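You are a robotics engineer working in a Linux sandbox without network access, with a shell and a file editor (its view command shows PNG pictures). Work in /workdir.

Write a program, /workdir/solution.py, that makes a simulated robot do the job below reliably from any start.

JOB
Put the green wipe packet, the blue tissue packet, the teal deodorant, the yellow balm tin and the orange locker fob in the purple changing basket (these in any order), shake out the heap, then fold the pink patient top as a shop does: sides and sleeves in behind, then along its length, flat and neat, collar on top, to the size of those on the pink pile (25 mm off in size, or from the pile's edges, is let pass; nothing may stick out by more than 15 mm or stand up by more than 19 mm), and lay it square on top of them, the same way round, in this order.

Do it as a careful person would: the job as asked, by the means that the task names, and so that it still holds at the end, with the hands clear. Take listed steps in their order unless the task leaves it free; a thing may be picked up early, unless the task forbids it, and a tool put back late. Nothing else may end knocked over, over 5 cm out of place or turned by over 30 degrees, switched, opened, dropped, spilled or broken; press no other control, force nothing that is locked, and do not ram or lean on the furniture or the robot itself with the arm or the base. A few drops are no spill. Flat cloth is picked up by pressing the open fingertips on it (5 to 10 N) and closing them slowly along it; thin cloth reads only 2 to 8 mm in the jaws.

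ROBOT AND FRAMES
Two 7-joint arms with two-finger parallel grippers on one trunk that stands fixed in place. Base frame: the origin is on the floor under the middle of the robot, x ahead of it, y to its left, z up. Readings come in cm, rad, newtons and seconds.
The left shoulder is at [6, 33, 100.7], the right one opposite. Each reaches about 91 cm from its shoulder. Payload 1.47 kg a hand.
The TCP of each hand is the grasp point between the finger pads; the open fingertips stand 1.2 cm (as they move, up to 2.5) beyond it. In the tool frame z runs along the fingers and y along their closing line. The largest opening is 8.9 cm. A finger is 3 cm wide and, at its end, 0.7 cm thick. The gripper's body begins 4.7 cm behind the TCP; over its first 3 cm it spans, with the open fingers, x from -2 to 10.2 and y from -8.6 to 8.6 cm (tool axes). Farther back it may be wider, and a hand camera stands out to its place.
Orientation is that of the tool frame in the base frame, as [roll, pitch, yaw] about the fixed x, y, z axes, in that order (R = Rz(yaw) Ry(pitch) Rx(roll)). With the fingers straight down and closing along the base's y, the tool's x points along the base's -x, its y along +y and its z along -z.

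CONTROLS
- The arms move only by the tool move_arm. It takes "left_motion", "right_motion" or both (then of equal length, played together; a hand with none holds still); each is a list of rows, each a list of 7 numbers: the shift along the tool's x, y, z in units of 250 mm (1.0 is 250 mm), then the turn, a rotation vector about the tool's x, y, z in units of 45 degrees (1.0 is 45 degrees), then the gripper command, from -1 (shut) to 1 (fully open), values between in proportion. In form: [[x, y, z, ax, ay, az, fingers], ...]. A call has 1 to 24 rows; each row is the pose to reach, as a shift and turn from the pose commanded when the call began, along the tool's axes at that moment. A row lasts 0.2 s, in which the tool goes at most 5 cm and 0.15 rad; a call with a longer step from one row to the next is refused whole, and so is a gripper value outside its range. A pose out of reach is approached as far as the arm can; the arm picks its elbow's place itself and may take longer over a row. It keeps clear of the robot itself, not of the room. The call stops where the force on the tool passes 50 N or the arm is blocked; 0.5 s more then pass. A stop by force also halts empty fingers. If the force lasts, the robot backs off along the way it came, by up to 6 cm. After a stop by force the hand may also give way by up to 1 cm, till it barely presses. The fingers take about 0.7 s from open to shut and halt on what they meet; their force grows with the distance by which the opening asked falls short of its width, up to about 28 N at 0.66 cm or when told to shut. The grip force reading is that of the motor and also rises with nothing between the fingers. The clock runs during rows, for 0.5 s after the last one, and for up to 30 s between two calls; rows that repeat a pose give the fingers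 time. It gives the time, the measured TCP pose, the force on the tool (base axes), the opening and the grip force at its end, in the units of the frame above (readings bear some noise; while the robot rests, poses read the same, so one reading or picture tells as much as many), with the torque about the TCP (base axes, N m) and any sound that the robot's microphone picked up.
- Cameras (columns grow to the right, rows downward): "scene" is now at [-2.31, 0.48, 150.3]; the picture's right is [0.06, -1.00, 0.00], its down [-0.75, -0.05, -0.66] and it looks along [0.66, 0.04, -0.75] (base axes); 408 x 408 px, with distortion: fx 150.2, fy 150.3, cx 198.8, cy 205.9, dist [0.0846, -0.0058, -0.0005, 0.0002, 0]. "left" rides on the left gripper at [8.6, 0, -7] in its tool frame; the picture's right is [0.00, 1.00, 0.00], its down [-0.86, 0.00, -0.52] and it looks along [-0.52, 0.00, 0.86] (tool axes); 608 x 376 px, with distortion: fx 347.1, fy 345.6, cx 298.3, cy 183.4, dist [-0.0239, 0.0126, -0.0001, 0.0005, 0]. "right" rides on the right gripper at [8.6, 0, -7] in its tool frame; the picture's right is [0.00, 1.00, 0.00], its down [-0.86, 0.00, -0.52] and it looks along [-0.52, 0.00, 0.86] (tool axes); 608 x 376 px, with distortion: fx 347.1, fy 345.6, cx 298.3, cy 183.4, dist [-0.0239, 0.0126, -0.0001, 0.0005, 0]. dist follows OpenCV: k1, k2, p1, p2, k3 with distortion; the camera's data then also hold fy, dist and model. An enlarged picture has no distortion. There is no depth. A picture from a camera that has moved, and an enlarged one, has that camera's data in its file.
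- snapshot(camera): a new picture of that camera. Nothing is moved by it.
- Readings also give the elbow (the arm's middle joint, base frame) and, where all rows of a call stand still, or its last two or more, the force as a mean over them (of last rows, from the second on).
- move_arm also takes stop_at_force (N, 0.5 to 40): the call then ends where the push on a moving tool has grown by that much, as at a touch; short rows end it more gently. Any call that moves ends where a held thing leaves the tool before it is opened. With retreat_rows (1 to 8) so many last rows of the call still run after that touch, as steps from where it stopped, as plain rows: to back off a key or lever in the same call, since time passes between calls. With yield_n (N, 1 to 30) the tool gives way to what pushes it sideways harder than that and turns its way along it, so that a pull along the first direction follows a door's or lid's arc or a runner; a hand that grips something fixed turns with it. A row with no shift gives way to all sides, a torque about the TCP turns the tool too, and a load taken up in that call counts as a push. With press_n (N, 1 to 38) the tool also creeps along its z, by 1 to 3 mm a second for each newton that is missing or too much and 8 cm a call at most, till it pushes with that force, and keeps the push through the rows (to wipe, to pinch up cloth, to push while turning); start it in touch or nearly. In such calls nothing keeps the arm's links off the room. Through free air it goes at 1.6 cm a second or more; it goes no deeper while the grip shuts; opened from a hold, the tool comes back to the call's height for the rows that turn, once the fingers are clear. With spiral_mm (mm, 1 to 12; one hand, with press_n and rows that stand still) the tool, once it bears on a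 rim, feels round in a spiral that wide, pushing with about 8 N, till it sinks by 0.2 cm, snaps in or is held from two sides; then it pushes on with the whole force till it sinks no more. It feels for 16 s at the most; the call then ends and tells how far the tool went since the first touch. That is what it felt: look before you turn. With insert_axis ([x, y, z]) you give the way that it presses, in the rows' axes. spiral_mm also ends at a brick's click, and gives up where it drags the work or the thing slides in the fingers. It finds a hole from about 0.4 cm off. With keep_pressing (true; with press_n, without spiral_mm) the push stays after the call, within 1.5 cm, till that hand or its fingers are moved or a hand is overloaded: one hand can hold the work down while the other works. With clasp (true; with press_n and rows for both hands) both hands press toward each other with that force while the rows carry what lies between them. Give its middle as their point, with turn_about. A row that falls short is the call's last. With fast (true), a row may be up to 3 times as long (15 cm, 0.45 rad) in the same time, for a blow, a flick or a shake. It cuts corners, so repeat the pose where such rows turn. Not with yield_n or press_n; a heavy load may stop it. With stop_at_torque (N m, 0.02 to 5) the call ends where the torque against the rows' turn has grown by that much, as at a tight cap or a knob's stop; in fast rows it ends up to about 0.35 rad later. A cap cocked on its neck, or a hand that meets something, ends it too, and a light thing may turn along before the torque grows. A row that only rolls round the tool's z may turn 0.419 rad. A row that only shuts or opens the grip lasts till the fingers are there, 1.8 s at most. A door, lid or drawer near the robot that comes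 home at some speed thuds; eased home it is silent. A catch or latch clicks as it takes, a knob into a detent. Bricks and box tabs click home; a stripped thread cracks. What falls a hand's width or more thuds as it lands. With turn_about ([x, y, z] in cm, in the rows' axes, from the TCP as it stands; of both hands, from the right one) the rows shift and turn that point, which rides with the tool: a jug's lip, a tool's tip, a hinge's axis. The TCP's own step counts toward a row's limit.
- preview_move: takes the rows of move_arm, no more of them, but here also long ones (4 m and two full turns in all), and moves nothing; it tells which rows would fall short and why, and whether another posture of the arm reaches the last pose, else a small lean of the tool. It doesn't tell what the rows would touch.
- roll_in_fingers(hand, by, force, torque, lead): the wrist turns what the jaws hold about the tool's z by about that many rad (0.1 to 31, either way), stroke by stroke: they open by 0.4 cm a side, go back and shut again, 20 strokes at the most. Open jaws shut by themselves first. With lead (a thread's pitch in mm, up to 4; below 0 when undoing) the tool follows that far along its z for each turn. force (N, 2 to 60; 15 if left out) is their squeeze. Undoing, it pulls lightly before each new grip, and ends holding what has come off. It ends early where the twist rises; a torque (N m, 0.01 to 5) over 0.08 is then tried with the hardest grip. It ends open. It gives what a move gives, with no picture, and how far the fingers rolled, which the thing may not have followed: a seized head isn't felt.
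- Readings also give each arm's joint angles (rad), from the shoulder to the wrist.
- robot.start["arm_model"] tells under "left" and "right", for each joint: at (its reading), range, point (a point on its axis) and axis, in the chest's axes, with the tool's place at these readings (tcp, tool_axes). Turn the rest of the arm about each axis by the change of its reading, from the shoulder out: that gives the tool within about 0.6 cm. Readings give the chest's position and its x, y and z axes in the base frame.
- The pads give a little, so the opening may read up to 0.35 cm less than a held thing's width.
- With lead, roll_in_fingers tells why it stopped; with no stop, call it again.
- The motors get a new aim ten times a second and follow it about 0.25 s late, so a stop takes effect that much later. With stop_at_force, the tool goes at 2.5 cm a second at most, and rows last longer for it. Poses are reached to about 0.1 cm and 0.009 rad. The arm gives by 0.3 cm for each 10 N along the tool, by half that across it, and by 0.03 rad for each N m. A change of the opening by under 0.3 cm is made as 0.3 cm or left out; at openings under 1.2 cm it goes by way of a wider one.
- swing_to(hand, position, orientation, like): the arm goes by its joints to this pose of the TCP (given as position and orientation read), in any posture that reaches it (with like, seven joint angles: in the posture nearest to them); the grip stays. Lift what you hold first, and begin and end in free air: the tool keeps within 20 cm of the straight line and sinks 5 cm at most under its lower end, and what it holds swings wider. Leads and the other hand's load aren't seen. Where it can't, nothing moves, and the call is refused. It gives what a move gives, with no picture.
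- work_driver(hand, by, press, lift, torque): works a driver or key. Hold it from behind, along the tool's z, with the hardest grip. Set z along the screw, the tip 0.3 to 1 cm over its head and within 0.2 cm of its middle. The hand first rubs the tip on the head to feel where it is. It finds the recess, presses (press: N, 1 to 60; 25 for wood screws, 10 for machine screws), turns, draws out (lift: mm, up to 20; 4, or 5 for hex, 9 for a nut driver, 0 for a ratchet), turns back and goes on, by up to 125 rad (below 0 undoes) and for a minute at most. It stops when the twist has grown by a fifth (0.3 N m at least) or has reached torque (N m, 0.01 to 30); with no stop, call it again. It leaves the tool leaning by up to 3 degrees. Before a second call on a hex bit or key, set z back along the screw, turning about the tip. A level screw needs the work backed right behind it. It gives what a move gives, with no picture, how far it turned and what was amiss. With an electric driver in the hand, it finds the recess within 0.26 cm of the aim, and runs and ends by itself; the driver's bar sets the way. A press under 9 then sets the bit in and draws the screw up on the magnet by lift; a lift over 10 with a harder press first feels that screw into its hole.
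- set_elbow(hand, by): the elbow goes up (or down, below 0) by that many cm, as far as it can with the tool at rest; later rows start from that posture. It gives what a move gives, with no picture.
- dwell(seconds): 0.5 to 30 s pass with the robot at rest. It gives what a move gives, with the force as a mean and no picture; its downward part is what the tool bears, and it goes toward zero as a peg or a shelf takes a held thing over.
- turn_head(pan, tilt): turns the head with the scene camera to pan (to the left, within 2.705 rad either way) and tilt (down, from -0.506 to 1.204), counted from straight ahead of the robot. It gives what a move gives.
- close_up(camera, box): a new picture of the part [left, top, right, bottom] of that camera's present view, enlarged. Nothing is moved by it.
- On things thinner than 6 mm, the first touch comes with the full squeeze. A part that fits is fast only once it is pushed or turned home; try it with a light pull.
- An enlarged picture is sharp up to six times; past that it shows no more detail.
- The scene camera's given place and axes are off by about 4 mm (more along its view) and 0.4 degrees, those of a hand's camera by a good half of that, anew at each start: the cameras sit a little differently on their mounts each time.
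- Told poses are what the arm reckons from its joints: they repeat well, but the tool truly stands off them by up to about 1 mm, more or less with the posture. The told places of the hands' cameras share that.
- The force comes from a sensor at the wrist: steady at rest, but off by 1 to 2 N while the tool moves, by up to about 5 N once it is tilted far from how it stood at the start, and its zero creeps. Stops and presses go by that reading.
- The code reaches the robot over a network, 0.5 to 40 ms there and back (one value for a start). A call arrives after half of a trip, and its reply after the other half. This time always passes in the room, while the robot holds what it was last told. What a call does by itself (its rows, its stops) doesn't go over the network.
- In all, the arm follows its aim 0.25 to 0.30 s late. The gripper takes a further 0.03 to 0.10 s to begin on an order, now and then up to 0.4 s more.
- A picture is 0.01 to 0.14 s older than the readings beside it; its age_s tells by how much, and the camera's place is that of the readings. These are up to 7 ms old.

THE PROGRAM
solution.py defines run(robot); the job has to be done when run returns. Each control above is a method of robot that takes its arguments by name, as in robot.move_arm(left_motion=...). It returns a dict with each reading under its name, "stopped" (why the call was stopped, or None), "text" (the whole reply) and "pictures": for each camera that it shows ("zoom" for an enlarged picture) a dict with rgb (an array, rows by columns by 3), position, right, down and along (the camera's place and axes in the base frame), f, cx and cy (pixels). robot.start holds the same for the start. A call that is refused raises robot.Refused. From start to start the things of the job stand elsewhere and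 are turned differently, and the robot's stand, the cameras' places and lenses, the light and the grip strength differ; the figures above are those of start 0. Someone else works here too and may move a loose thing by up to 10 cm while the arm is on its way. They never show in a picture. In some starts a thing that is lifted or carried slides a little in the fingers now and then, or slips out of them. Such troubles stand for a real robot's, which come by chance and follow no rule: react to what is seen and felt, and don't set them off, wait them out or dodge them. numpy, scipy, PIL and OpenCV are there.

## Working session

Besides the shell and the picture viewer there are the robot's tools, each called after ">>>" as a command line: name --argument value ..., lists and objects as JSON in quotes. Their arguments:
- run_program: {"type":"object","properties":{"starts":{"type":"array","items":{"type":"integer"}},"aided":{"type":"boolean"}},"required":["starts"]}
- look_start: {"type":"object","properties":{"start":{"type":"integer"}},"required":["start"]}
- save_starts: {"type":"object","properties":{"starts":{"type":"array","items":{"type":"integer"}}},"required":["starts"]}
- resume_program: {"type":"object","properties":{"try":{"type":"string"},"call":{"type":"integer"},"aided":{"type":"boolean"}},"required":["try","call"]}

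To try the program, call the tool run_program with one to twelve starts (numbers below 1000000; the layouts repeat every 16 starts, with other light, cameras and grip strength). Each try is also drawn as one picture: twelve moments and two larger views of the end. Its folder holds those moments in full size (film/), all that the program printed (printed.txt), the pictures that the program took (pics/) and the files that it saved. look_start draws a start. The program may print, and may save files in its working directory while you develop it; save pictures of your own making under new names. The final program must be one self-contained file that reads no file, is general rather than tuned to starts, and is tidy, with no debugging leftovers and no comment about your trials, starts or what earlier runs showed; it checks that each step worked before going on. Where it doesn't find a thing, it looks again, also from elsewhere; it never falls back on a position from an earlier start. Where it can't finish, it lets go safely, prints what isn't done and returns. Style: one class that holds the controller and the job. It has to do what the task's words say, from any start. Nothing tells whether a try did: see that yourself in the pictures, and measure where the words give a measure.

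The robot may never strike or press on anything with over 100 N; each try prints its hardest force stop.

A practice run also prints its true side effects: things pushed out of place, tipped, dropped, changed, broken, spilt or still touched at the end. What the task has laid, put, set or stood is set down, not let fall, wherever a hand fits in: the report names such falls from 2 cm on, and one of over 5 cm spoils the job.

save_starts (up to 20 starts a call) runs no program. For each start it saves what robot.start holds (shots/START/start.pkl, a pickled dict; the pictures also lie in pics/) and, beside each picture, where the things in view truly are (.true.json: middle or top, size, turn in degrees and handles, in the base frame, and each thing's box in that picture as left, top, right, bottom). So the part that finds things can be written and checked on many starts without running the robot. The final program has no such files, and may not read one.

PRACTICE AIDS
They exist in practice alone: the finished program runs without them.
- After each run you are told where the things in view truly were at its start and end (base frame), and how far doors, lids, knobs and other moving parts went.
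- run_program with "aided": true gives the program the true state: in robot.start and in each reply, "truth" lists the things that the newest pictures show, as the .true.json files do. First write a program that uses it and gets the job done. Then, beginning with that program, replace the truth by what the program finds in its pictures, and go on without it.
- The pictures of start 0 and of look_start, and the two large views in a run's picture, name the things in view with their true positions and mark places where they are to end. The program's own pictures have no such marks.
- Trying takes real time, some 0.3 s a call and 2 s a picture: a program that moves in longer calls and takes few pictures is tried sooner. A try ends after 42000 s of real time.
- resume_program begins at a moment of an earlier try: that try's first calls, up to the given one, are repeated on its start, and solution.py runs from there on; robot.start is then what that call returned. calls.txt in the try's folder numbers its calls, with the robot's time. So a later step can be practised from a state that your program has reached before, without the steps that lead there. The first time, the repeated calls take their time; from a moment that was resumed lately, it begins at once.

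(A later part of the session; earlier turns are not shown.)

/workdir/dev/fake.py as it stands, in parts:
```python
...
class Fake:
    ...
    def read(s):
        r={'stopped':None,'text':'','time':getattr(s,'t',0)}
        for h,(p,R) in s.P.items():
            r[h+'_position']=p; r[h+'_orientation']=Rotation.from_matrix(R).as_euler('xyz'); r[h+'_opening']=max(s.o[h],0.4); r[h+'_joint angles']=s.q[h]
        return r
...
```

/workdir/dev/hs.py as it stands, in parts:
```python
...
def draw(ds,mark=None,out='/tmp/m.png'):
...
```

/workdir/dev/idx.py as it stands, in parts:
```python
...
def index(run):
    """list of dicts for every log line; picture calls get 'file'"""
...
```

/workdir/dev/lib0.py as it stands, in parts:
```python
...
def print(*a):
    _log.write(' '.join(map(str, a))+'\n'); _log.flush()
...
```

View /tmp/m.png

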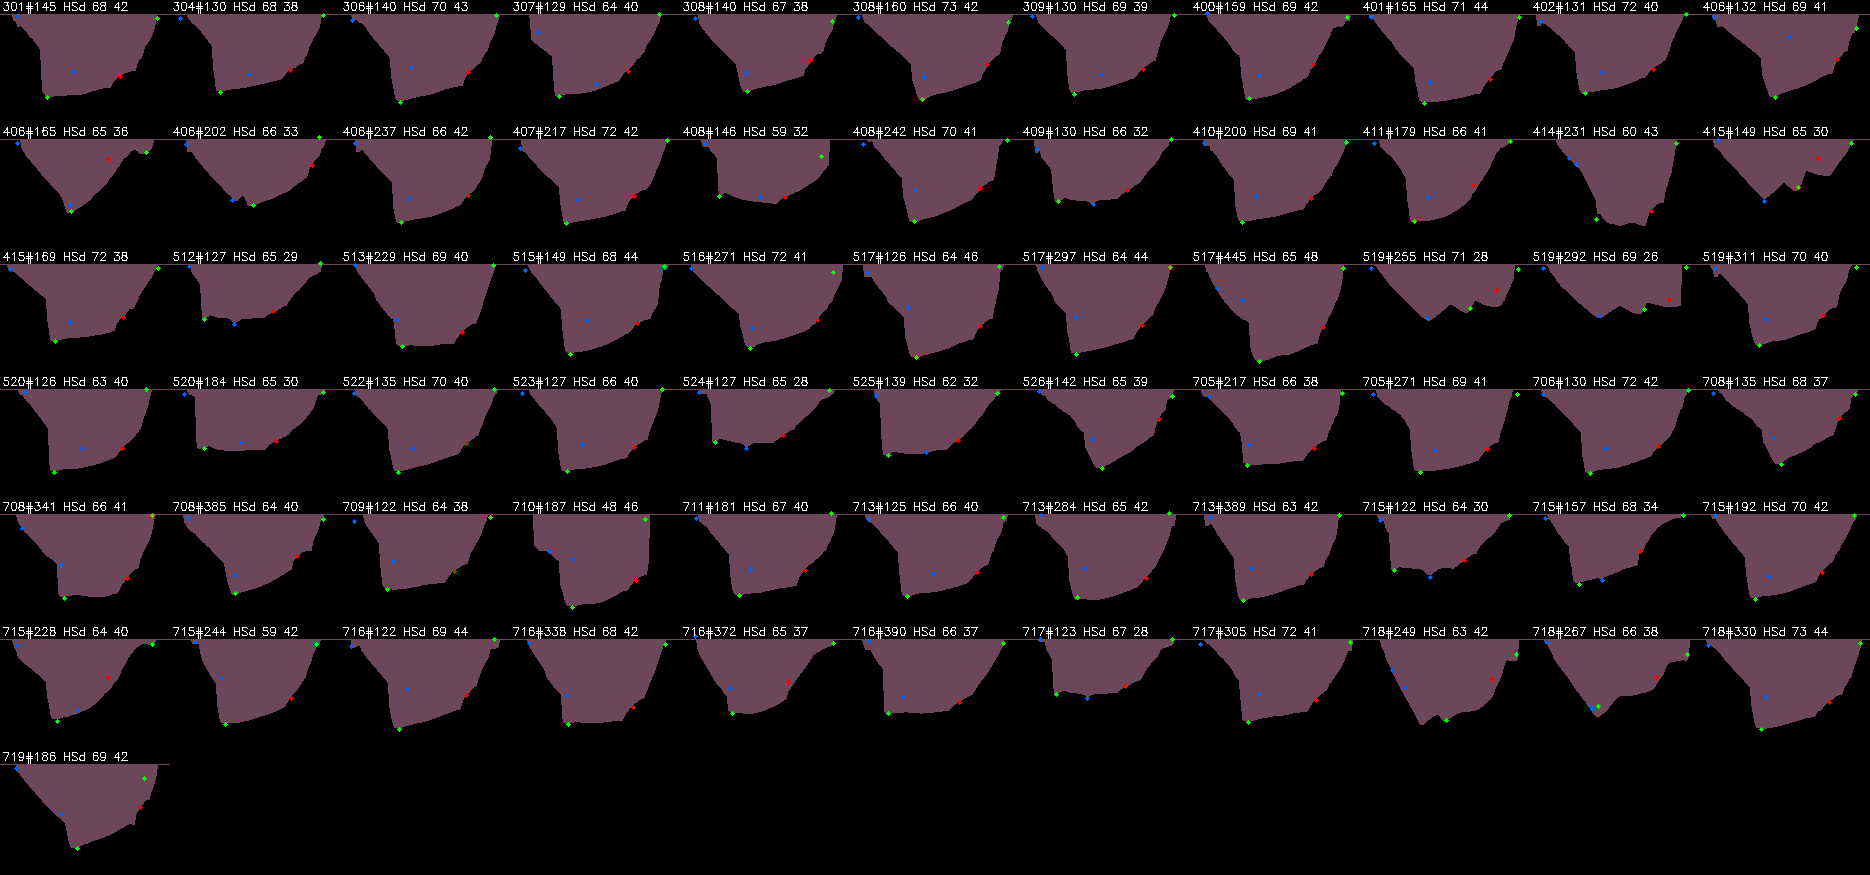

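```bash
cd /workdir/dev; cat > hs3.py <<'E'
from hs import *
import itertools
S=[d for d in D if d['hem'] and d['span']>55 and d['kind'] in('HN','BH','HSd','HS')]
def find(off,depths,eps=1.0,power=1.0,lo=15,mind=0.25,wd=0.0):
    keep=depths>0
    outline=np.c_[off,depths][keep].astype(np.float32)
    outline=np.vstack([outline[0]*[1,0],outline,outline[-1]*[1,0]]).astype(np.float32)
    P=cv2.approxPolyDP(outline,eps,False)[:,0]
    best=(-1,None,None)
    for side,Q in((-1,P),(1,P[::-1])):   # walking away from the hem hand, which is on that side
        E=np.diff(Q,axis=0); a=np.arctan2(E[:,1],abs(E[:,0])); L=np.linalg.norm(E,axis=1)
        for i in range(1,len(E)):
            bend=a[i]-a[i-1]
            if bend>mind and a[i]>0 and Q[i+1,1]>lo:
                sc=min(E[i,1],12)**power*min(bend,1.2)*min(L[i-1],10)*max(a[i]+a[i-1]+0.5,0.1)**wd
                if sc>best[0]: best=(sc,side,Q[i+1])
    return best,P
def good(d,side,tip):
    return side==d['hem'] and min(np.linalg.norm(tip-d['Q'][k]) for k in('S1','S2'))<15
if __name__=='__main__':
    res=[]
    for a in itertools.product((0.5,0.7,1.0,1.5),(0.5,1,2),(15,19),(0.25,),(0,0.5,1,2)):
        ok=np.array([good(d,*find(d['off'],d['depths'],*a)[0][1:]) for d in S]); n=np.array([d['kind']!='HSd' for d in S])
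        res.append((round(float(ok.mean()),3),round(float(ok[n].mean()),3),round(float(ok[~n].mean()),3),a))
    for r in sorted(res)[-8:]: print(r)
    a=sorted(res)[-1][-1]
    def mark(d,im,px):
        (sc,side,tip),P=find(d['off'],d['depths'],*a); cv2.polylines(im,[np.array([px(*p) for p in P])],False,(200,200,200))
        if side: cv2.circle(im,px(*tip),4,(0,255,255),1)
    draw([d for d in S if not good(d,*find(d['off'],d['depths'],*a)[0][1:])],mark)
E
python3 hs3.py
```

```text
(0.693, 0.603, 0.879, (1.5, 0.5, 15, 0.25, 0.5))
(0.703, 0.596, 0.924, (0.7, 0.5, 19, 0.25, 1))
(0.703, 0.603, 0.909, (0.7, 0.5, 15, 0.25, 0.5))
(0.713, 0.61, 0.924, (1.0, 0.5, 15, 0.25, 1))
(0.713, 0.61, 0.924, (1.0, 0.5, 19, 0.25, 1))
(0.713, 0.618, 0.909, (0.7, 0.5, 19, 0.25, 0.5))
(0.733, 0.64, 0.924, (1.0, 0.5, 15, 0.25, 0.5))
(0.733, 0.64, 0.924, (1.0, 0.5, 19, 0.25, 0.5))
```

View /tmp/m.png

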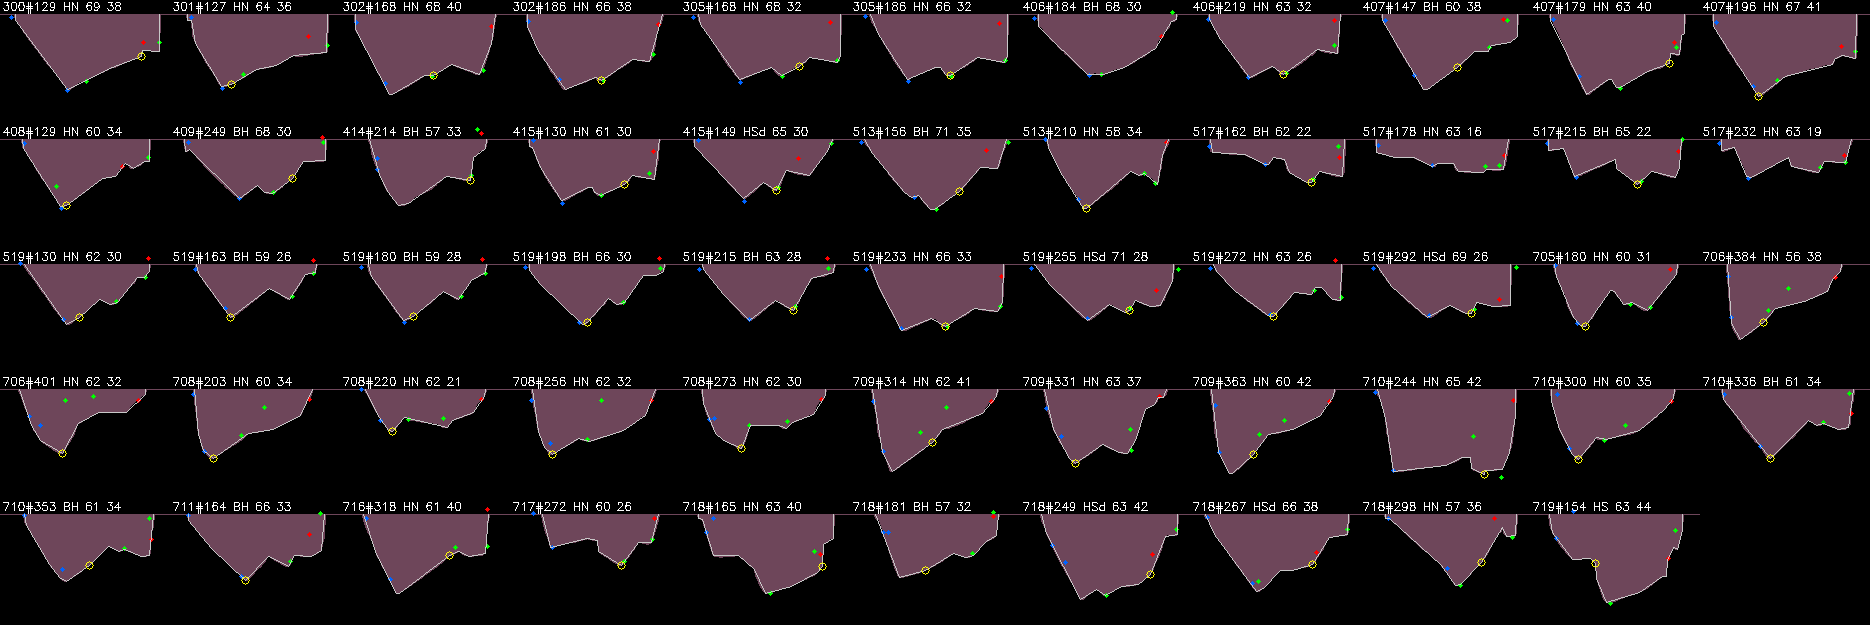

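```bash
cd /workdir/dev; cat > hs4.py <<'E'
from hs import *
from scipy.signal import find_peaks
import itertools
S=[d for d in D if d['hem'] and d['span']>55 and d['kind'] in('HN','BH','HSd','HS')]
def feats(d,side,top=3,prom=1,least=15):
    dp=d['depths'][::-side]; o=np.arange(len(dp))*0.5
    tip=find_peaks(dp,height=min(least,dp.max()),prominence=prom)[0][0]; first=min(np.argmax(dp>top),tip-1)
    P=np.c_[o,dp][first:tip+1]; P[0,1]=top; c=P[-1]-P[0]; L=np.linalg.norm(c); dev=(P-P[0])@np.array([-c[1],c[0]])/L
    after=dp[tip]-dp[tip:tip+30].min()
    return np.array([L,np.log(np.ptp(dev)+0.5),dev.max(),-dev.min(),c[1],after,dp[tip]-dp[min(tip+12,len(dp)-1)]])
from scipy.optimize import minimize
y=np.array([d['hem'] for d in S]); n=np.array([d['kind']!='HSd' for d in S])
res=[]
for a in itertools.product((3,5,8),(0.5,1,1.5,2.5),(15,20,23)):
    X=np.array([feats(d,1,*a)-feats(d,-1,*a) for d in S])
    for r in (1,2,3):
      for cols in itertools.combinations(range(7),r):
        Z=X[:,cols]*y[:,None]; w=minimize(lambda w:(np.logaddexp(0,-Z@w).mean()+1e-4*w@w),np.zeros(r)); ok=Z@w.x>0
        res.append((r,round(w.fun,3),round(float(ok[n].mean()),3),round(float(ok[~n].mean()),3),a,cols,w.x.round(2).tolist()))
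for r in(1,2,3):
    for x in sorted(x for x in res if x[0]==r)[:6]: print(x)
_,_,_,_,a,cols,w=sorted(x for x in res if x[0]==3)[0]
X=np.array([feats(d,1,*a)-feats(d,-1,*a) for d in S]); ok=(X[:,cols]@w)*y>0
draw([d for d,o in zip(S,ok) if not o])
E
python3 hs4.py
```

```text
(1, np.float64(0.269), 0.897, 0.97, (3, 0.5, 23), (2,), [-0.52])
(1, np.float64(0.269), 0.904, 0.985, (5, 0.5, 23), (2,), [-0.56])
(1, np.float64(0.272), 0.897, 0.955, (3, 1, 23), (2,), [-0.5])
(1, np.float64(0.276), 0.904, 0.97, (5, 1, 23), (2,), [-0.53])
(1, np.float64(0.285), 0.897, 0.939, (3, 1.5, 23), (2,), [-0.47])
(1, np.float64(0.291), 0.868, 0.985, (8, 0.5, 23), (2,), [-0.62])
(2, np.float64(0.192), 0.926, 0.955, (5, 1, 23), (1, 3), [-3.38, 0.61])
(2, np.float64(0.193), 0.926, 0.97, (5, 0.5, 23), (1, 3), [-3.43, 0.65])
(2, np.float64(0.195), 0.912, 0.97, (3, 1, 23), (1, 3), [-3.3, 0.6])
(2, np.float64(0.198), 0.912, 0.985, (3, 0.5, 23), (1, 3), [-3.3, 0.63])
(2, np.float64(0.201), 0.912, 0.955, (3, 1.5, 23), (1, 3), [-3.2, 0.59])
(2, np.float64(0.205), 0.882, 0.97, (8, 1, 23), (1, 3), [-3.42, 0.63])
(3, np.float64(0.169), 0.934, 0.955, (5, 1, 23), (1, 2, 3), [-6.68, 0.57, 1.16])
(3, np.float64(0.175), 0.912, 0.985, (3, 1, 23), (1, 2, 3), [-6.4, 0.52, 1.09])
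(3, np.float64(0.175), 0.934, 0.985, (3, 0.5, 23), (1, 3, 4), [-3.41, 0.64, 0.18])
(3, np.float64(0.176), 0.919, 0.985, (3, 1.5, 23), (1, 2, 3), [-6.62, 0.55, 1.13])
(3, np.float64(0.177), 0.926, 0.955, (5, 1.5, 23), (1, 2, 3), [-6.84, 0.61, 1.19])
(3, np.float64(0.177), 0.934, 0.97, (5, 0.5, 23), (1, 3, 4), [-3.45, 0.65, 0.15])
```

View /tmp/m.png

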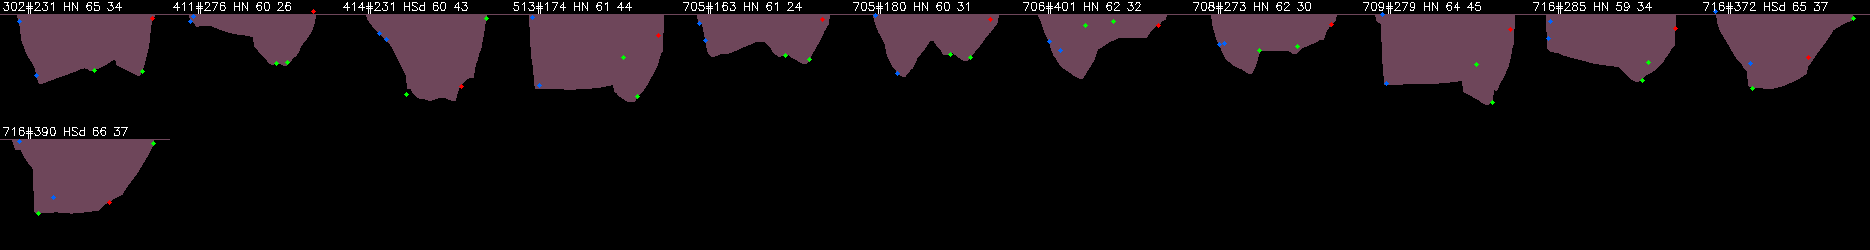

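```bash
cd /workdir/dev; cat > hs5.py <<'E'
from hs import *
import itertools
S=[d for d in D if d['hem'] and d['span']>55 and d['kind'] in('HN','BH','HSd','HS')]
def feats(d,side,top=3,w=0.3,least=15):
    dp=d['depths'][::-side]; o=np.arange(len(dp))*0.5
    tip=np.argmax(dp-w*o+100*(dp>=min(least,dp.max()))); first=min(np.argmax(dp>top),tip-1)
    P=np.c_[o,dp][first:tip+1]; P[0,1]=top; c=P[-1]-P[0]; L=np.linalg.norm(c); dev=(P-P[0])@np.array([-c[1],c[0]])/L
    return np.array([L,np.log(dev.max()+0.5),dev.max(),-dev.min(),c[1],dev.mean(),np.sqrt(dev.max())])
from scipy.optimize import minimize
y=np.array([d['hem'] for d in S]); n=np.array([d['kind']!='HSd' for d in S])
res=[]
for a in itertools.product((3,5,8),(0.05,0.1,0.2,0.3,0.5),(15,20,23,26)):
    X=np.array([feats(d,1,*a)-feats(d,-1,*a) for d in S])
    for r in (1,2,3):
      for cols in itertools.combinations(range(7),r):
        Z=X[:,cols]*y[:,None]; w=minimize(lambda w:(np.logaddexp(0,-Z@w).mean()+1e-4*w@w),np.zeros(r)); ok=Z@w.x>0
        res.append((r,round(w.fun,3),round(float(ok[n].mean()),3),round(float(ok[~n].mean()),3),a,cols,w.x.round(2).tolist()))
for r in(1,2,3):
    for x in sorted(x for x in res if x[0]==r)[:8]: print(x)
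_,_,_,_,a,cols,w=sorted(x for x in res if x[0]==2)[0]
X=np.array([feats(d,1,*a)-feats(d,-1,*a) for d in S]); ok=(X[:,cols]@w)*y>0
draw([d for d,o in zip(S,ok) if not o])
E
python3 hs5.py
```

```text
(1, np.float64(0.205), 0.882, 0.955, (3, 0.2, 20), (1,), [-2.44])
(1, np.float64(0.206), 0.875, 0.955, (5, 0.2, 20), (1,), [-2.37])
(1, np.float64(0.21), 0.89, 0.97, (3, 0.2, 23), (1,), [-2.33])
(1, np.float64(0.213), 0.882, 0.97, (5, 0.2, 23), (1,), [-2.24])
(1, np.float64(0.215), 0.86, 0.955, (5, 0.2, 15), (1,), [-2.32])
(1, np.float64(0.218), 0.882, 0.955, (3, 0.2, 20), (6,), [-2.17])
(1, np.float64(0.219), 0.868, 1.0, (3, 0.3, 26), (1,), [-2.38])
(1, np.float64(0.219), 0.875, 1.0, (5, 0.3, 26), (1,), [-2.31])
(2, np.float64(0.155), 0.926, 1.0, (5, 0.5, 15), (2, 4), [-1.28, 0.45])
(2, np.float64(0.158), 0.897, 1.0, (3, 0.5, 15), (2, 4), [-1.14, 0.45])
(2, np.float64(0.167), 0.904, 1.0, (3, 0.3, 20), (1, 4), [-3.11, 0.49])
(2, np.float64(0.17), 0.912, 0.985, (5, 0.5, 15), (4, 6), [0.46, -3.32])
(2, np.float64(0.171), 0.89, 0.985, (8, 0.5, 15), (1, 4), [-3.31, 0.45])
(2, np.float64(0.173), 0.912, 0.985, (3, 0.5, 20), (4, 6), [0.42, -3.05])
(2, np.float64(0.173), 0.912, 0.985, (5, 0.5, 15), (1, 4), [-3.02, 0.46])
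(2, np.float64(0.174), 0.897, 0.985, (8, 0.5, 15), (4, 6), [0.45, -3.66])
(3, np.float64(0.143), 0.941, 0.97, (3, 0.1, 15), (1, 2, 3), [-8.91, 1.07, 0.36])
(3, np.float64(0.143), 0.941, 0.97, (3, 0.1, 20), (1, 2, 3), [-8.9, 1.07, 0.36])
(3, np.float64(0.149), 0.912, 0.985, (3, 0.5, 15), (0, 2, 4), [0.07, -1.3, 0.4])
(3, np.float64(0.149), 0.919, 0.985, (3, 0.5, 15), (2, 3, 4), [-1.19, 0.22, 0.46])
(3, np.float64(0.151), 0.919, 1.0, (3, 0.5, 15), (2, 4, 5), [-1.0, 0.46, -0.39])
(3, np.float64(0.151), 0.926, 0.985, (5, 0.5, 15), (2, 3, 4), [-1.27, 0.15, 0.45])
(3, np.float64(0.152), 0.926, 1.0, (5, 0.5, 15), (0, 2, 4), [0.03, -1.33, 0.42])
(3, np.float64(0.152), 0.926, 1.0, (5, 0.5, 15), (2, 4, 5), [-1.14, 0.45, -0.29])
```

View /tmp/m.png

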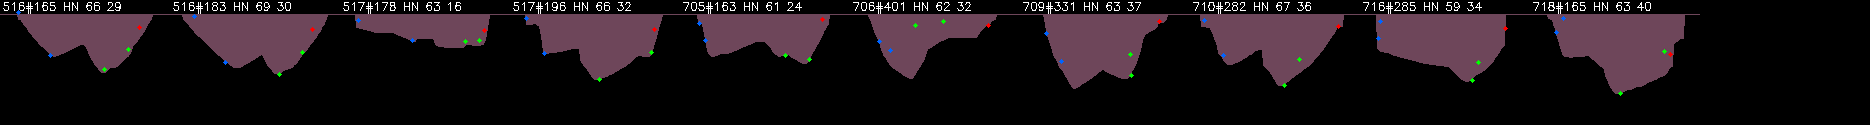

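```bash
cd /workdir/dev; python3 - <<'E'
s=open('hs5.py').read()
s=s.replace("dev.mean(),np.sqrt(dev.max())])","((dp[6:]-dp[:-6])*(abs(d['off'][::-side][3:-3])<d['span']/2-14)).max(),(dp[tip+6:]-dp[tip:-6]).max()])")
s=s.replace("(3,5,8),(0.05,0.1,0.2,0.3,0.5),(15,20,23,26)","(3,5,8),(0.2,0.3,0.4,0.5,0.6),(15,20)").replace("if x[0]==2)[0]","if x[0]==3)[0]")
open('hs5.py','w').write(s)
E
python3 hs5.py | tail -16
```

```text
(2, np.float64(0.136), 0.912, 1.0, (5, 0.6, 15), (2, 4), [-1.52, 0.47])
(2, np.float64(0.144), 0.934, 1.0, (5, 0.4, 15), (2, 4), [-1.45, 0.44])
(2, np.float64(0.145), 0.904, 1.0, (8, 0.6, 15), (2, 4), [-1.8, 0.43])
(2, np.float64(0.153), 0.926, 1.0, (3, 0.4, 15), (2, 4), [-1.22, 0.43])
(2, np.float64(0.155), 0.926, 1.0, (5, 0.5, 15), (2, 4), [-1.28, 0.45])
(2, np.float64(0.156), 0.897, 1.0, (3, 0.6, 15), (2, 4), [-1.17, 0.43])
(2, np.float64(0.158), 0.897, 1.0, (3, 0.5, 15), (2, 4), [-1.14, 0.45])
(2, np.float64(0.159), 0.912, 0.985, (8, 0.6, 15), (1, 4), [-3.45, 0.45])
(3, np.float64(0.092), 0.949, 0.985, (5, 0.6, 15), (2, 4, 6), [-1.26, 0.67, 0.72])
(3, np.float64(0.096), 0.941, 0.985, (8, 0.6, 15), (2, 4, 6), [-1.51, 0.64, 0.73])
(3, np.float64(0.106), 0.941, 0.985, (3, 0.6, 15), (2, 4, 6), [-0.97, 0.63, 0.7])
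(3, np.float64(0.107), 0.949, 0.985, (5, 0.6, 15), (2, 4, 5), [-1.46, 0.51, 0.39])
(3, np.float64(0.107), 0.949, 0.985, (8, 0.6, 15), (1, 4, 6), [-2.88, 0.61, 0.7])
(3, np.float64(0.107), 0.971, 0.985, (3, 0.6, 20), (2, 4, 6), [-0.74, 0.7, 1.1])
(3, np.float64(0.108), 0.963, 0.985, (5, 0.6, 20), (2, 4, 6), [-0.72, 0.72, 1.2])
(3, np.float64(0.11), 0.956, 0.985, (8, 0.6, 20), (1, 4, 6), [-2.12, 0.65, 1.09])
```

View /tmp/m.png

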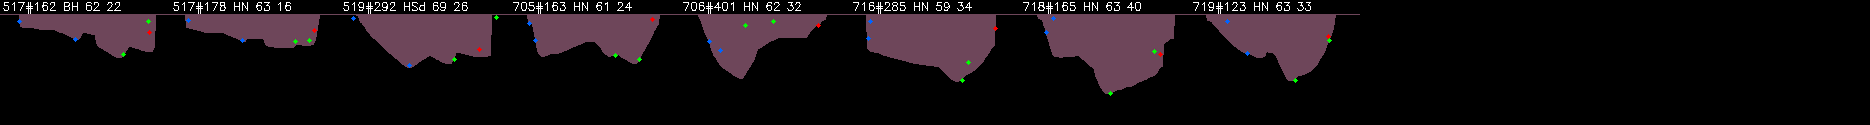

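```bash
cd /workdir/dev; cat > hs6.py <<'E'
from hs import *
S=[d for d in D if d['hem'] and d['span']>55 and d['kind'] in('HN','BH','HSd','HS')]
def corner(depths):
    points=np.c_[np.arange(len(depths))/2,depths]
    tip=np.argmax(depths-0.6*points[:,0]+100*(depths>=min(20,depths.max()))); first=min(np.argmax(depths>3),tip-1)
    edge=points[first:tip+1]-(first/2,3); edge[0]=0
    bend=edge@(edge[-1,::-1]*(-1,1))/np.linalg.norm(edge[-1])
    cuff=(depths[tip+6:]-depths[tip:-6]).max()
    step=(depths[8:tip+5]-depths[:tip-3]).max()
    return depths[tip]+1.6*cuff-bend.max(),tip,cuff,-bend.min(),step,depths[tip]-depths[tip:tip+24].min()
rows=[]
for d in S:
    c={s:corner(d['depths'][::-s]) for s in(1,-1)}; hem=max(c,key=lambda s:c[s][0]); d['c']=c[hem]; d['h']=hem
    i=c[d['hem']][1]; P=np.array([d['off'][::-d['hem']][i],d['depths'][::-d['hem']][i]])
    d['is']=min(np.linalg.norm(P-d['Q'][k]) for k in('S1','S2'))<4
import matplotlib; matplotlib.use('Agg'); import matplotlib.pyplot as plt
f,ax=plt.subplots(1,3,figsize=(18,6)); names=['cuff','hollow','step','rise']
for a,(i,k) in zip(ax,((1,2),(0,3),(1,3))):
    for d in S:
        if d['h']==d['hem']: a.plot(d['c'][2+i]+np.random.randn()*.05,d['c'][2+k]+np.random.randn()*.05,'o',color='g' if d['is'] and d['kind']=='HSd' else 'c' if d['is'] else 'r')
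    a.set_xlabel(names[i]); a.set_ylabel(names[k]); a.grid()
plt.tight_layout(); plt.savefig('/tmp/m.png',dpi=80)
E
python3 hs6.py
```

```text
Traceback (most recent call last):
  File "/workdir/dev/hs6.py", line 16, in <module>
    import matplotlib; matplotlib.use('Agg'); import matplotlib.pyplot as plt
    ^^^^^^^^^^^^^^^^^
ModuleNotFoundError: No module named 'matplotlib'
```

View /tmp/m.png

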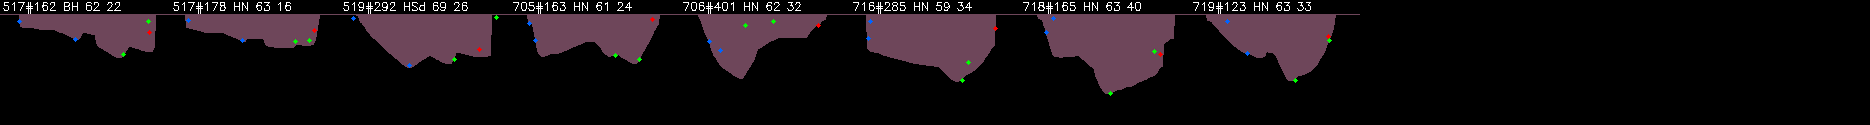

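```bash
cd /workdir/dev; python3 - <<'E'
s=open('hs6.py').read()
s=s[:s.index('import matplotlib')]+'''
if __name__=='__main__':
  print('wrong side',[(d['run'][-3:],d['n'],d['kind']) for d in S if d['h']!=d['hem']])
  for d in sorted(S,key=lambda d:(d['is'],d['c'][3])):
    if d['h']==d['hem'] and (d['is'] or d['c'][4]>11): print(d['run'][-3:],d['n'],d['kind'],int(d['is']),'cuff %.1f hollow %.1f step %.1f rise %.1f'%d['c'][2:],end=' | ')
'''
open('hs6.py','w').write(s)
E
python3 hs6.py | fold -w 250
```

```text
wrong side [('519', 292, 'HSd'), ('706', 401, 'HN'), ('716', 285, 'HN'), ('717', 272, 'HN'), ('719', 123, 'HN')]
301 127 HN 0 cuff 0.5 hollow -0.0 step 15.0 rise 4.5 | 302 186 HN 0 cuff 1.5 hollow -0.0 step 13.5 rise 4.0 | 414 214 BH 0 cuff 1.0 hollow -0.0 step 14.0 rise 5.5 | 513 174 HN 0 cuff 6.0 hollow -0.0 step 37.0 rise 0.0 | 705 146 HN 0 cuff 2.5 hollow -
0.0 step 19.0 rise 9.0 | 705 180 HN 0 cuff 4.5 hollow -0.0 step 11.5 rise 12.5 | 706 325 HN 0 cuff 3.0 hollow -0.0 step 14.0 rise 4.0 | 706 384 HN 0 cuff 0.0 hollow -0.0 step 33.5 rise 8.0 | 708 153 HN 0 cuff 6.0 hollow -0.0 step 33.0 rise 0.0 | 708 
203 HN 0 cuff 0.0 hollow -0.0 step 27.5 rise 6.5 | 708 256 HN 0 cuff 1.5 hollow -0.0 step 22.5 rise 6.0 | 708 273 HN 0 cuff 2.0 hollow -0.0 step 15.0 rise 1.5 | 708 291 HN 0 cuff 5.0 hollow -0.0 step 12.0 rise 3.5 | 709 314 HN 0 cuff 0.0 hollow -0.0 
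step 24.0 rise 7.5 | 709 331 HN 0 cuff 2.0 hollow -0.0 step 16.5 rise 7.0 | 709 363 HN 0 cuff 0.0 hollow -0.0 step 31.0 rise 9.0 | 710 300 HN 0 cuff 1.0 hollow -0.0 step 18.5 rise 11.0 | 710 318 HN 0 cuff 4.0 hollow -0.0 step 11.5 rise 4.0 | 716 268 
HN 0 cuff 5.0 hollow -0.0 step 28.5 rise 2.0 | 718 148 HN 0 cuff 5.5 hollow -0.0 step 21.5 rise 1.5 | 718 181 BH 0 cuff 1.5 hollow -0.0 step 13.5 rise 3.0 | 718 214 HN 0 cuff 5.0 hollow -0.0 step 15.0 rise 7.0 | 718 249 HSd 0 cuff 3.0 hollow -0.0 ste
p 11.5 rise 5.0 | 401 269 HN 0 cuff 5.5 hollow 0.1 step 13.5 rise 6.0 | 708 169 HN 0 cuff 5.5 hollow 0.1 step 14.5 rise 4.5 | 709 297 HN 0 cuff 5.0 hollow 0.1 step 12.0 rise 5.5 | 716 318 HN 0 cuff 2.0 hollow 0.1 step 11.5 rise 7.0 | 706 274 HN 0 cuf
f 4.0 hollow 0.2 step 31.0 rise 0.5 | 407 196 HN 0 cuff 1.0 hollow 0.2 step 11.5 rise 8.5 | 302 231 HN 0 cuff 4.5 hollow 0.3 step 18.5 rise 4.0 | 302 168 HN 0 cuff 1.5 hollow 0.3 step 13.5 rise 5.5 | 709 397 HN 0 cuff 6.5 hollow 0.4 step 22.0 rise 3.
5 | 709 347 HN 0 cuff 6.0 hollow 0.4 step 16.5 rise 3.0 | 517 281 HN 0 cuff 4.0 hollow 0.5 step 14.0 rise 3.0 | 718 198 HN 0 cuff 5.5 hollow 0.5 step 12.0 rise 4.0 | 708 187 HN 0 cuff 5.5 hollow 0.6 step 14.0 rise 4.5 | 705 130 HN 0 cuff 3.5 hollow 0
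.9 step 16.5 rise 2.5 | 302 149 HN 0 cuff 6.0 hollow 1.0 step 12.5 rise 6.5 | 705 163 HN 0 cuff 4.0 hollow 1.2 step 15.5 rise 3.0 | 710 244 HN 0 cuff 7.0 hollow 1.2 step 28.5 rise 1.0 | 706 309 HN 0 cuff 8.5 hollow 1.7 step 12.0 rise 4.0 | 709 279 HN
 0 cuff 7.0 hollow 1.8 step 32.5 rise 0.5 | 710 282 HN 0 cuff 10.0 hollow 1.8 step 12.0 rise 5.0 | 414 231 HSd 0 cuff 1.5 hollow 2.6 step 13.5 rise 0.0 | 708 238 HN 0 cuff 10.5 hollow 4.1 step 16.0 rise 3.0 | 710 402 BH 1 cuff 0.0 hollow -0.0 step 6.
0 rise 4.0 | 520 184 HSd 1 cuff 1.5 hollow 0.5 step 27.0 rise 1.5 | 513 156 BH 1 cuff 0.5 hollow 0.6 step 6.5 rise 7.0 | 524 127 HSd 1 cuff 2.0 hollow 1.1 step 24.0 rise 1.5 | 715 122 HSd 1 cuff 2.5 hollow 1.2 step 24.5 rise 1.5 | 300 186 HN 1 cuff 0
.0 hollow 1.7 step 6.0 rise 5.0 | 717 123 HSd 1 cuff 1.5 hollow 1.8 step 22.5 rise 1.5 | 718 298 HN 1 cuff 4.5 hollow 1.9 step 6.0 rise 10.0 | 525 139 HSd 1 cuff 0.5 hollow 1.9 step 28.5 rise 1.5 | 300 203 HN 1 cuff 0.0 hollow 2.2 step 8.0 rise 4.5 |
 406 165 HSd 1 cuff 2.0 hollow 2.2 step 9.5 rise 6.5 | 716 372 HSd 1 cuff 0.5 hollow 2.4 step 11.5 rise 0.0 | 512 127 HSd 1 cuff 2.5 hollow 2.5 step 21.5 rise 2.0 | 300 220 HN 1 cuff 0.0 hollow 2.7 step 8.0 rise 4.0 | 300 237 HN 1 cuff 0.0 hollow 2.8
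 step 9.5 rise 3.5 | 715 244 HSd 1 cuff 0.0 hollow 3.0 step 22.0 rise 1.0 | 709 122 HSd 1 cuff 0.5 hollow 3.5 step 24.5 rise 0.5 | 409 130 HSd 1 cuff 1.5 hollow 3.5 step 18.5 rise 2.0 | 718 165 HN 1 cuff 0.0 hollow 3.6 step 14.0 rise 3.5 | 715 157 HS
d 1 cuff 0.5 hollow 3.7 step 19.0 rise 2.5 | 401 251 HN 1 cuff 0.0 hollow 3.8 step 10.0 rise 4.5 | 513 229 HSd 1 cuff 0.5 hollow 3.9 step 14.0 rise 0.5 | 308 140 HSd 1 cuff 0.0 hollow 4.1 step 14.0 rise 3.0 | 719 186 HSd 1 cuff 0.0 hollow 4.3 step 13
.0 rise 3.5 | 307 129 HSd 1 cuff 0.0 hollow 4.5 step 21.5 rise 1.0 | 408 146 HSd 1 cuff 1.5 hollow 4.6 step 21.5 rise 1.0 | 708 135 HSd 1 cuff 0.0 hollow 4.7 step 12.5 rise 5.0 | 410 200 HSd 1 cuff 0.0 hollow 4.7 step 22.0 rise 2.0 | 716 338 HSd 1 cu
ff 0.5 hollow 4.8 step 17.0 rise 0.5 | 517 297 HSd 1 cuff 0.0 hollow 5.0 step 21.0 rise 1.5 | 526 142 HSd 1 cuff 0.0 hollow 5.1 step 14.0 rise 5.0 | 708 385 HSd 1 cuff 0.0 hollow 5.1 step 15.5 rise 3.5 | 715 192 HSd 1 cuff 0.0 hollow 5.3 step 21.5 ri
se 1.5 | 523 127 HSd 1 cuff 0.0 hollow 5.4 step 23.5 rise 1.0 | 715 228 HSd 1 cuff 0.5 hollow 5.5 step 19.0 rise 2.5 | 716 390 HSd 1 cuff 0.5 hollow 5.5 step 26.0 rise 0.5 | 304 130 HSd 1 cuff 0.0 hollow 5.5 step 25.0 rise 1.0 | 713 389 HSd 1 cuff 0.
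0 hollow 5.6 step 22.0 rise 1.5 | 408 242 HSd 1 cuff 0.0 hollow 5.6 step 21.5 rise 2.5 | 520 126 HSd 1 cuff 0.0 hollow 5.7 step 24.5 rise 1.0 | 411 179 HSd 1 cuff 0.0 hollow 5.7 step 24.5 rise 1.0 | 401 155 HSd 1 cuff 0.5 hollow 5.8 step 17.5 rise 0.
0 | 516 271 HSd 1 cuff 0.0 hollow 5.9 step 16.0 rise 2.5 | 515 149 HSd 1 cuff 0.0 hollow 5.9 step 23.0 rise 1.5 | 517 445 HSd 1 cuff 0.0 hollow 5.9 step 19.0 rise 2.5 | 711 181 HSd 1 cuff 0.0 hollow 6.1 step 21.0 rise 1.0 | 306 140 HSd 1 cuff 0.0 hol
low 6.1 step 22.0 rise 2.5 | 301 145 HSd 1 cuff 0.0 hollow 6.2 step 25.5 rise 1.5 | 407 217 HSd 1 cuff 0.0 hollow 6.2 step 19.0 rise 1.5 | 400 159 HSd 1 cuff 0.0 hollow 6.2 step 22.5 rise 2.0 | 717 305 HSd 1 cuff 0.5 hollow 6.2 step 23.0 rise 1.5 | 7
05 217 HSd 1 cuff 1.0 hollow 6.2 step 17.5 rise 0.0 | 517 126 HSd 1 cuff 0.0 hollow 6.3 step 20.0 rise 2.0 | 713 284 HSd 1 cuff 0.5 hollow 6.4 step 22.0 rise 0.5 | 522 135 HSd 1 cuff 0.0 hollow 6.4 step 22.0 rise 2.0 | 309 130 HSd 1 cuff 0.0 hollow 6
.5 step 23.0 rise 2.0 | 713 125 HSd 1 cuff 0.0 hollow 6.6 step 23.0 rise 1.5 | 719 154 HS 1 cuff 0.0 hollow 6.6 step 18.0 rise 3.5 | 519 311 HSd 1 cuff 0.0 hollow 6.6 step 20.5 rise 2.0 | 708 341 HSd 1 cuff 0.5 hollow 6.7 step 18.5 rise 1.0 | 517 196
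 HN 1 cuff 0.5 hollow 6.8 step 14.0 rise 4.5 | 718 330 HSd 1 cuff 0.5 hollow 6.8 step 21.0 rise 1.0 | 308 160 HSd 1 cuff 0.0 hollow 6.9 step 18.0 rise 3.5 | 705 271 HSd 1 cuff 0.5 hollow 7.0 step 23.5 rise 0.5 | 406 132 HSd 1 cuff 0.0 hollow 7.2 step
 18.0 rise 3.5 | 406 237 HSd 1 cuff 0.0 hollow 7.2 step 21.5 rise 2.0 | 517 215 BH 1 cuff 1.5 hollow 7.3 step 11.5 rise 6.5 | 716 122 HSd 1 cuff 0.0 hollow 7.4 step 23.5 rise 2.5 | 706 130 HSd 1 cuff 0.0 hollow 7.4 step 21.5 rise 2.0 | 517 144 HN 1 c
uff 0.5 hollow 7.7 step 11.0 rise 7.0 | 415 169 HSd 1 cuff 0.0 hollow 7.8 step 22.0 rise 1.5 | 411 276 HN 1 cuff 1.5 hollow 8.0 step 9.0 rise 2.5 | 402 131 HSd 1 cuff 0.0 hollow 8.0 step 21.5 rise 2.0 | 706 341 HN 1 cuff 0.0 hollow 11.6 step 19.5 ris
e 2.0 | 
```

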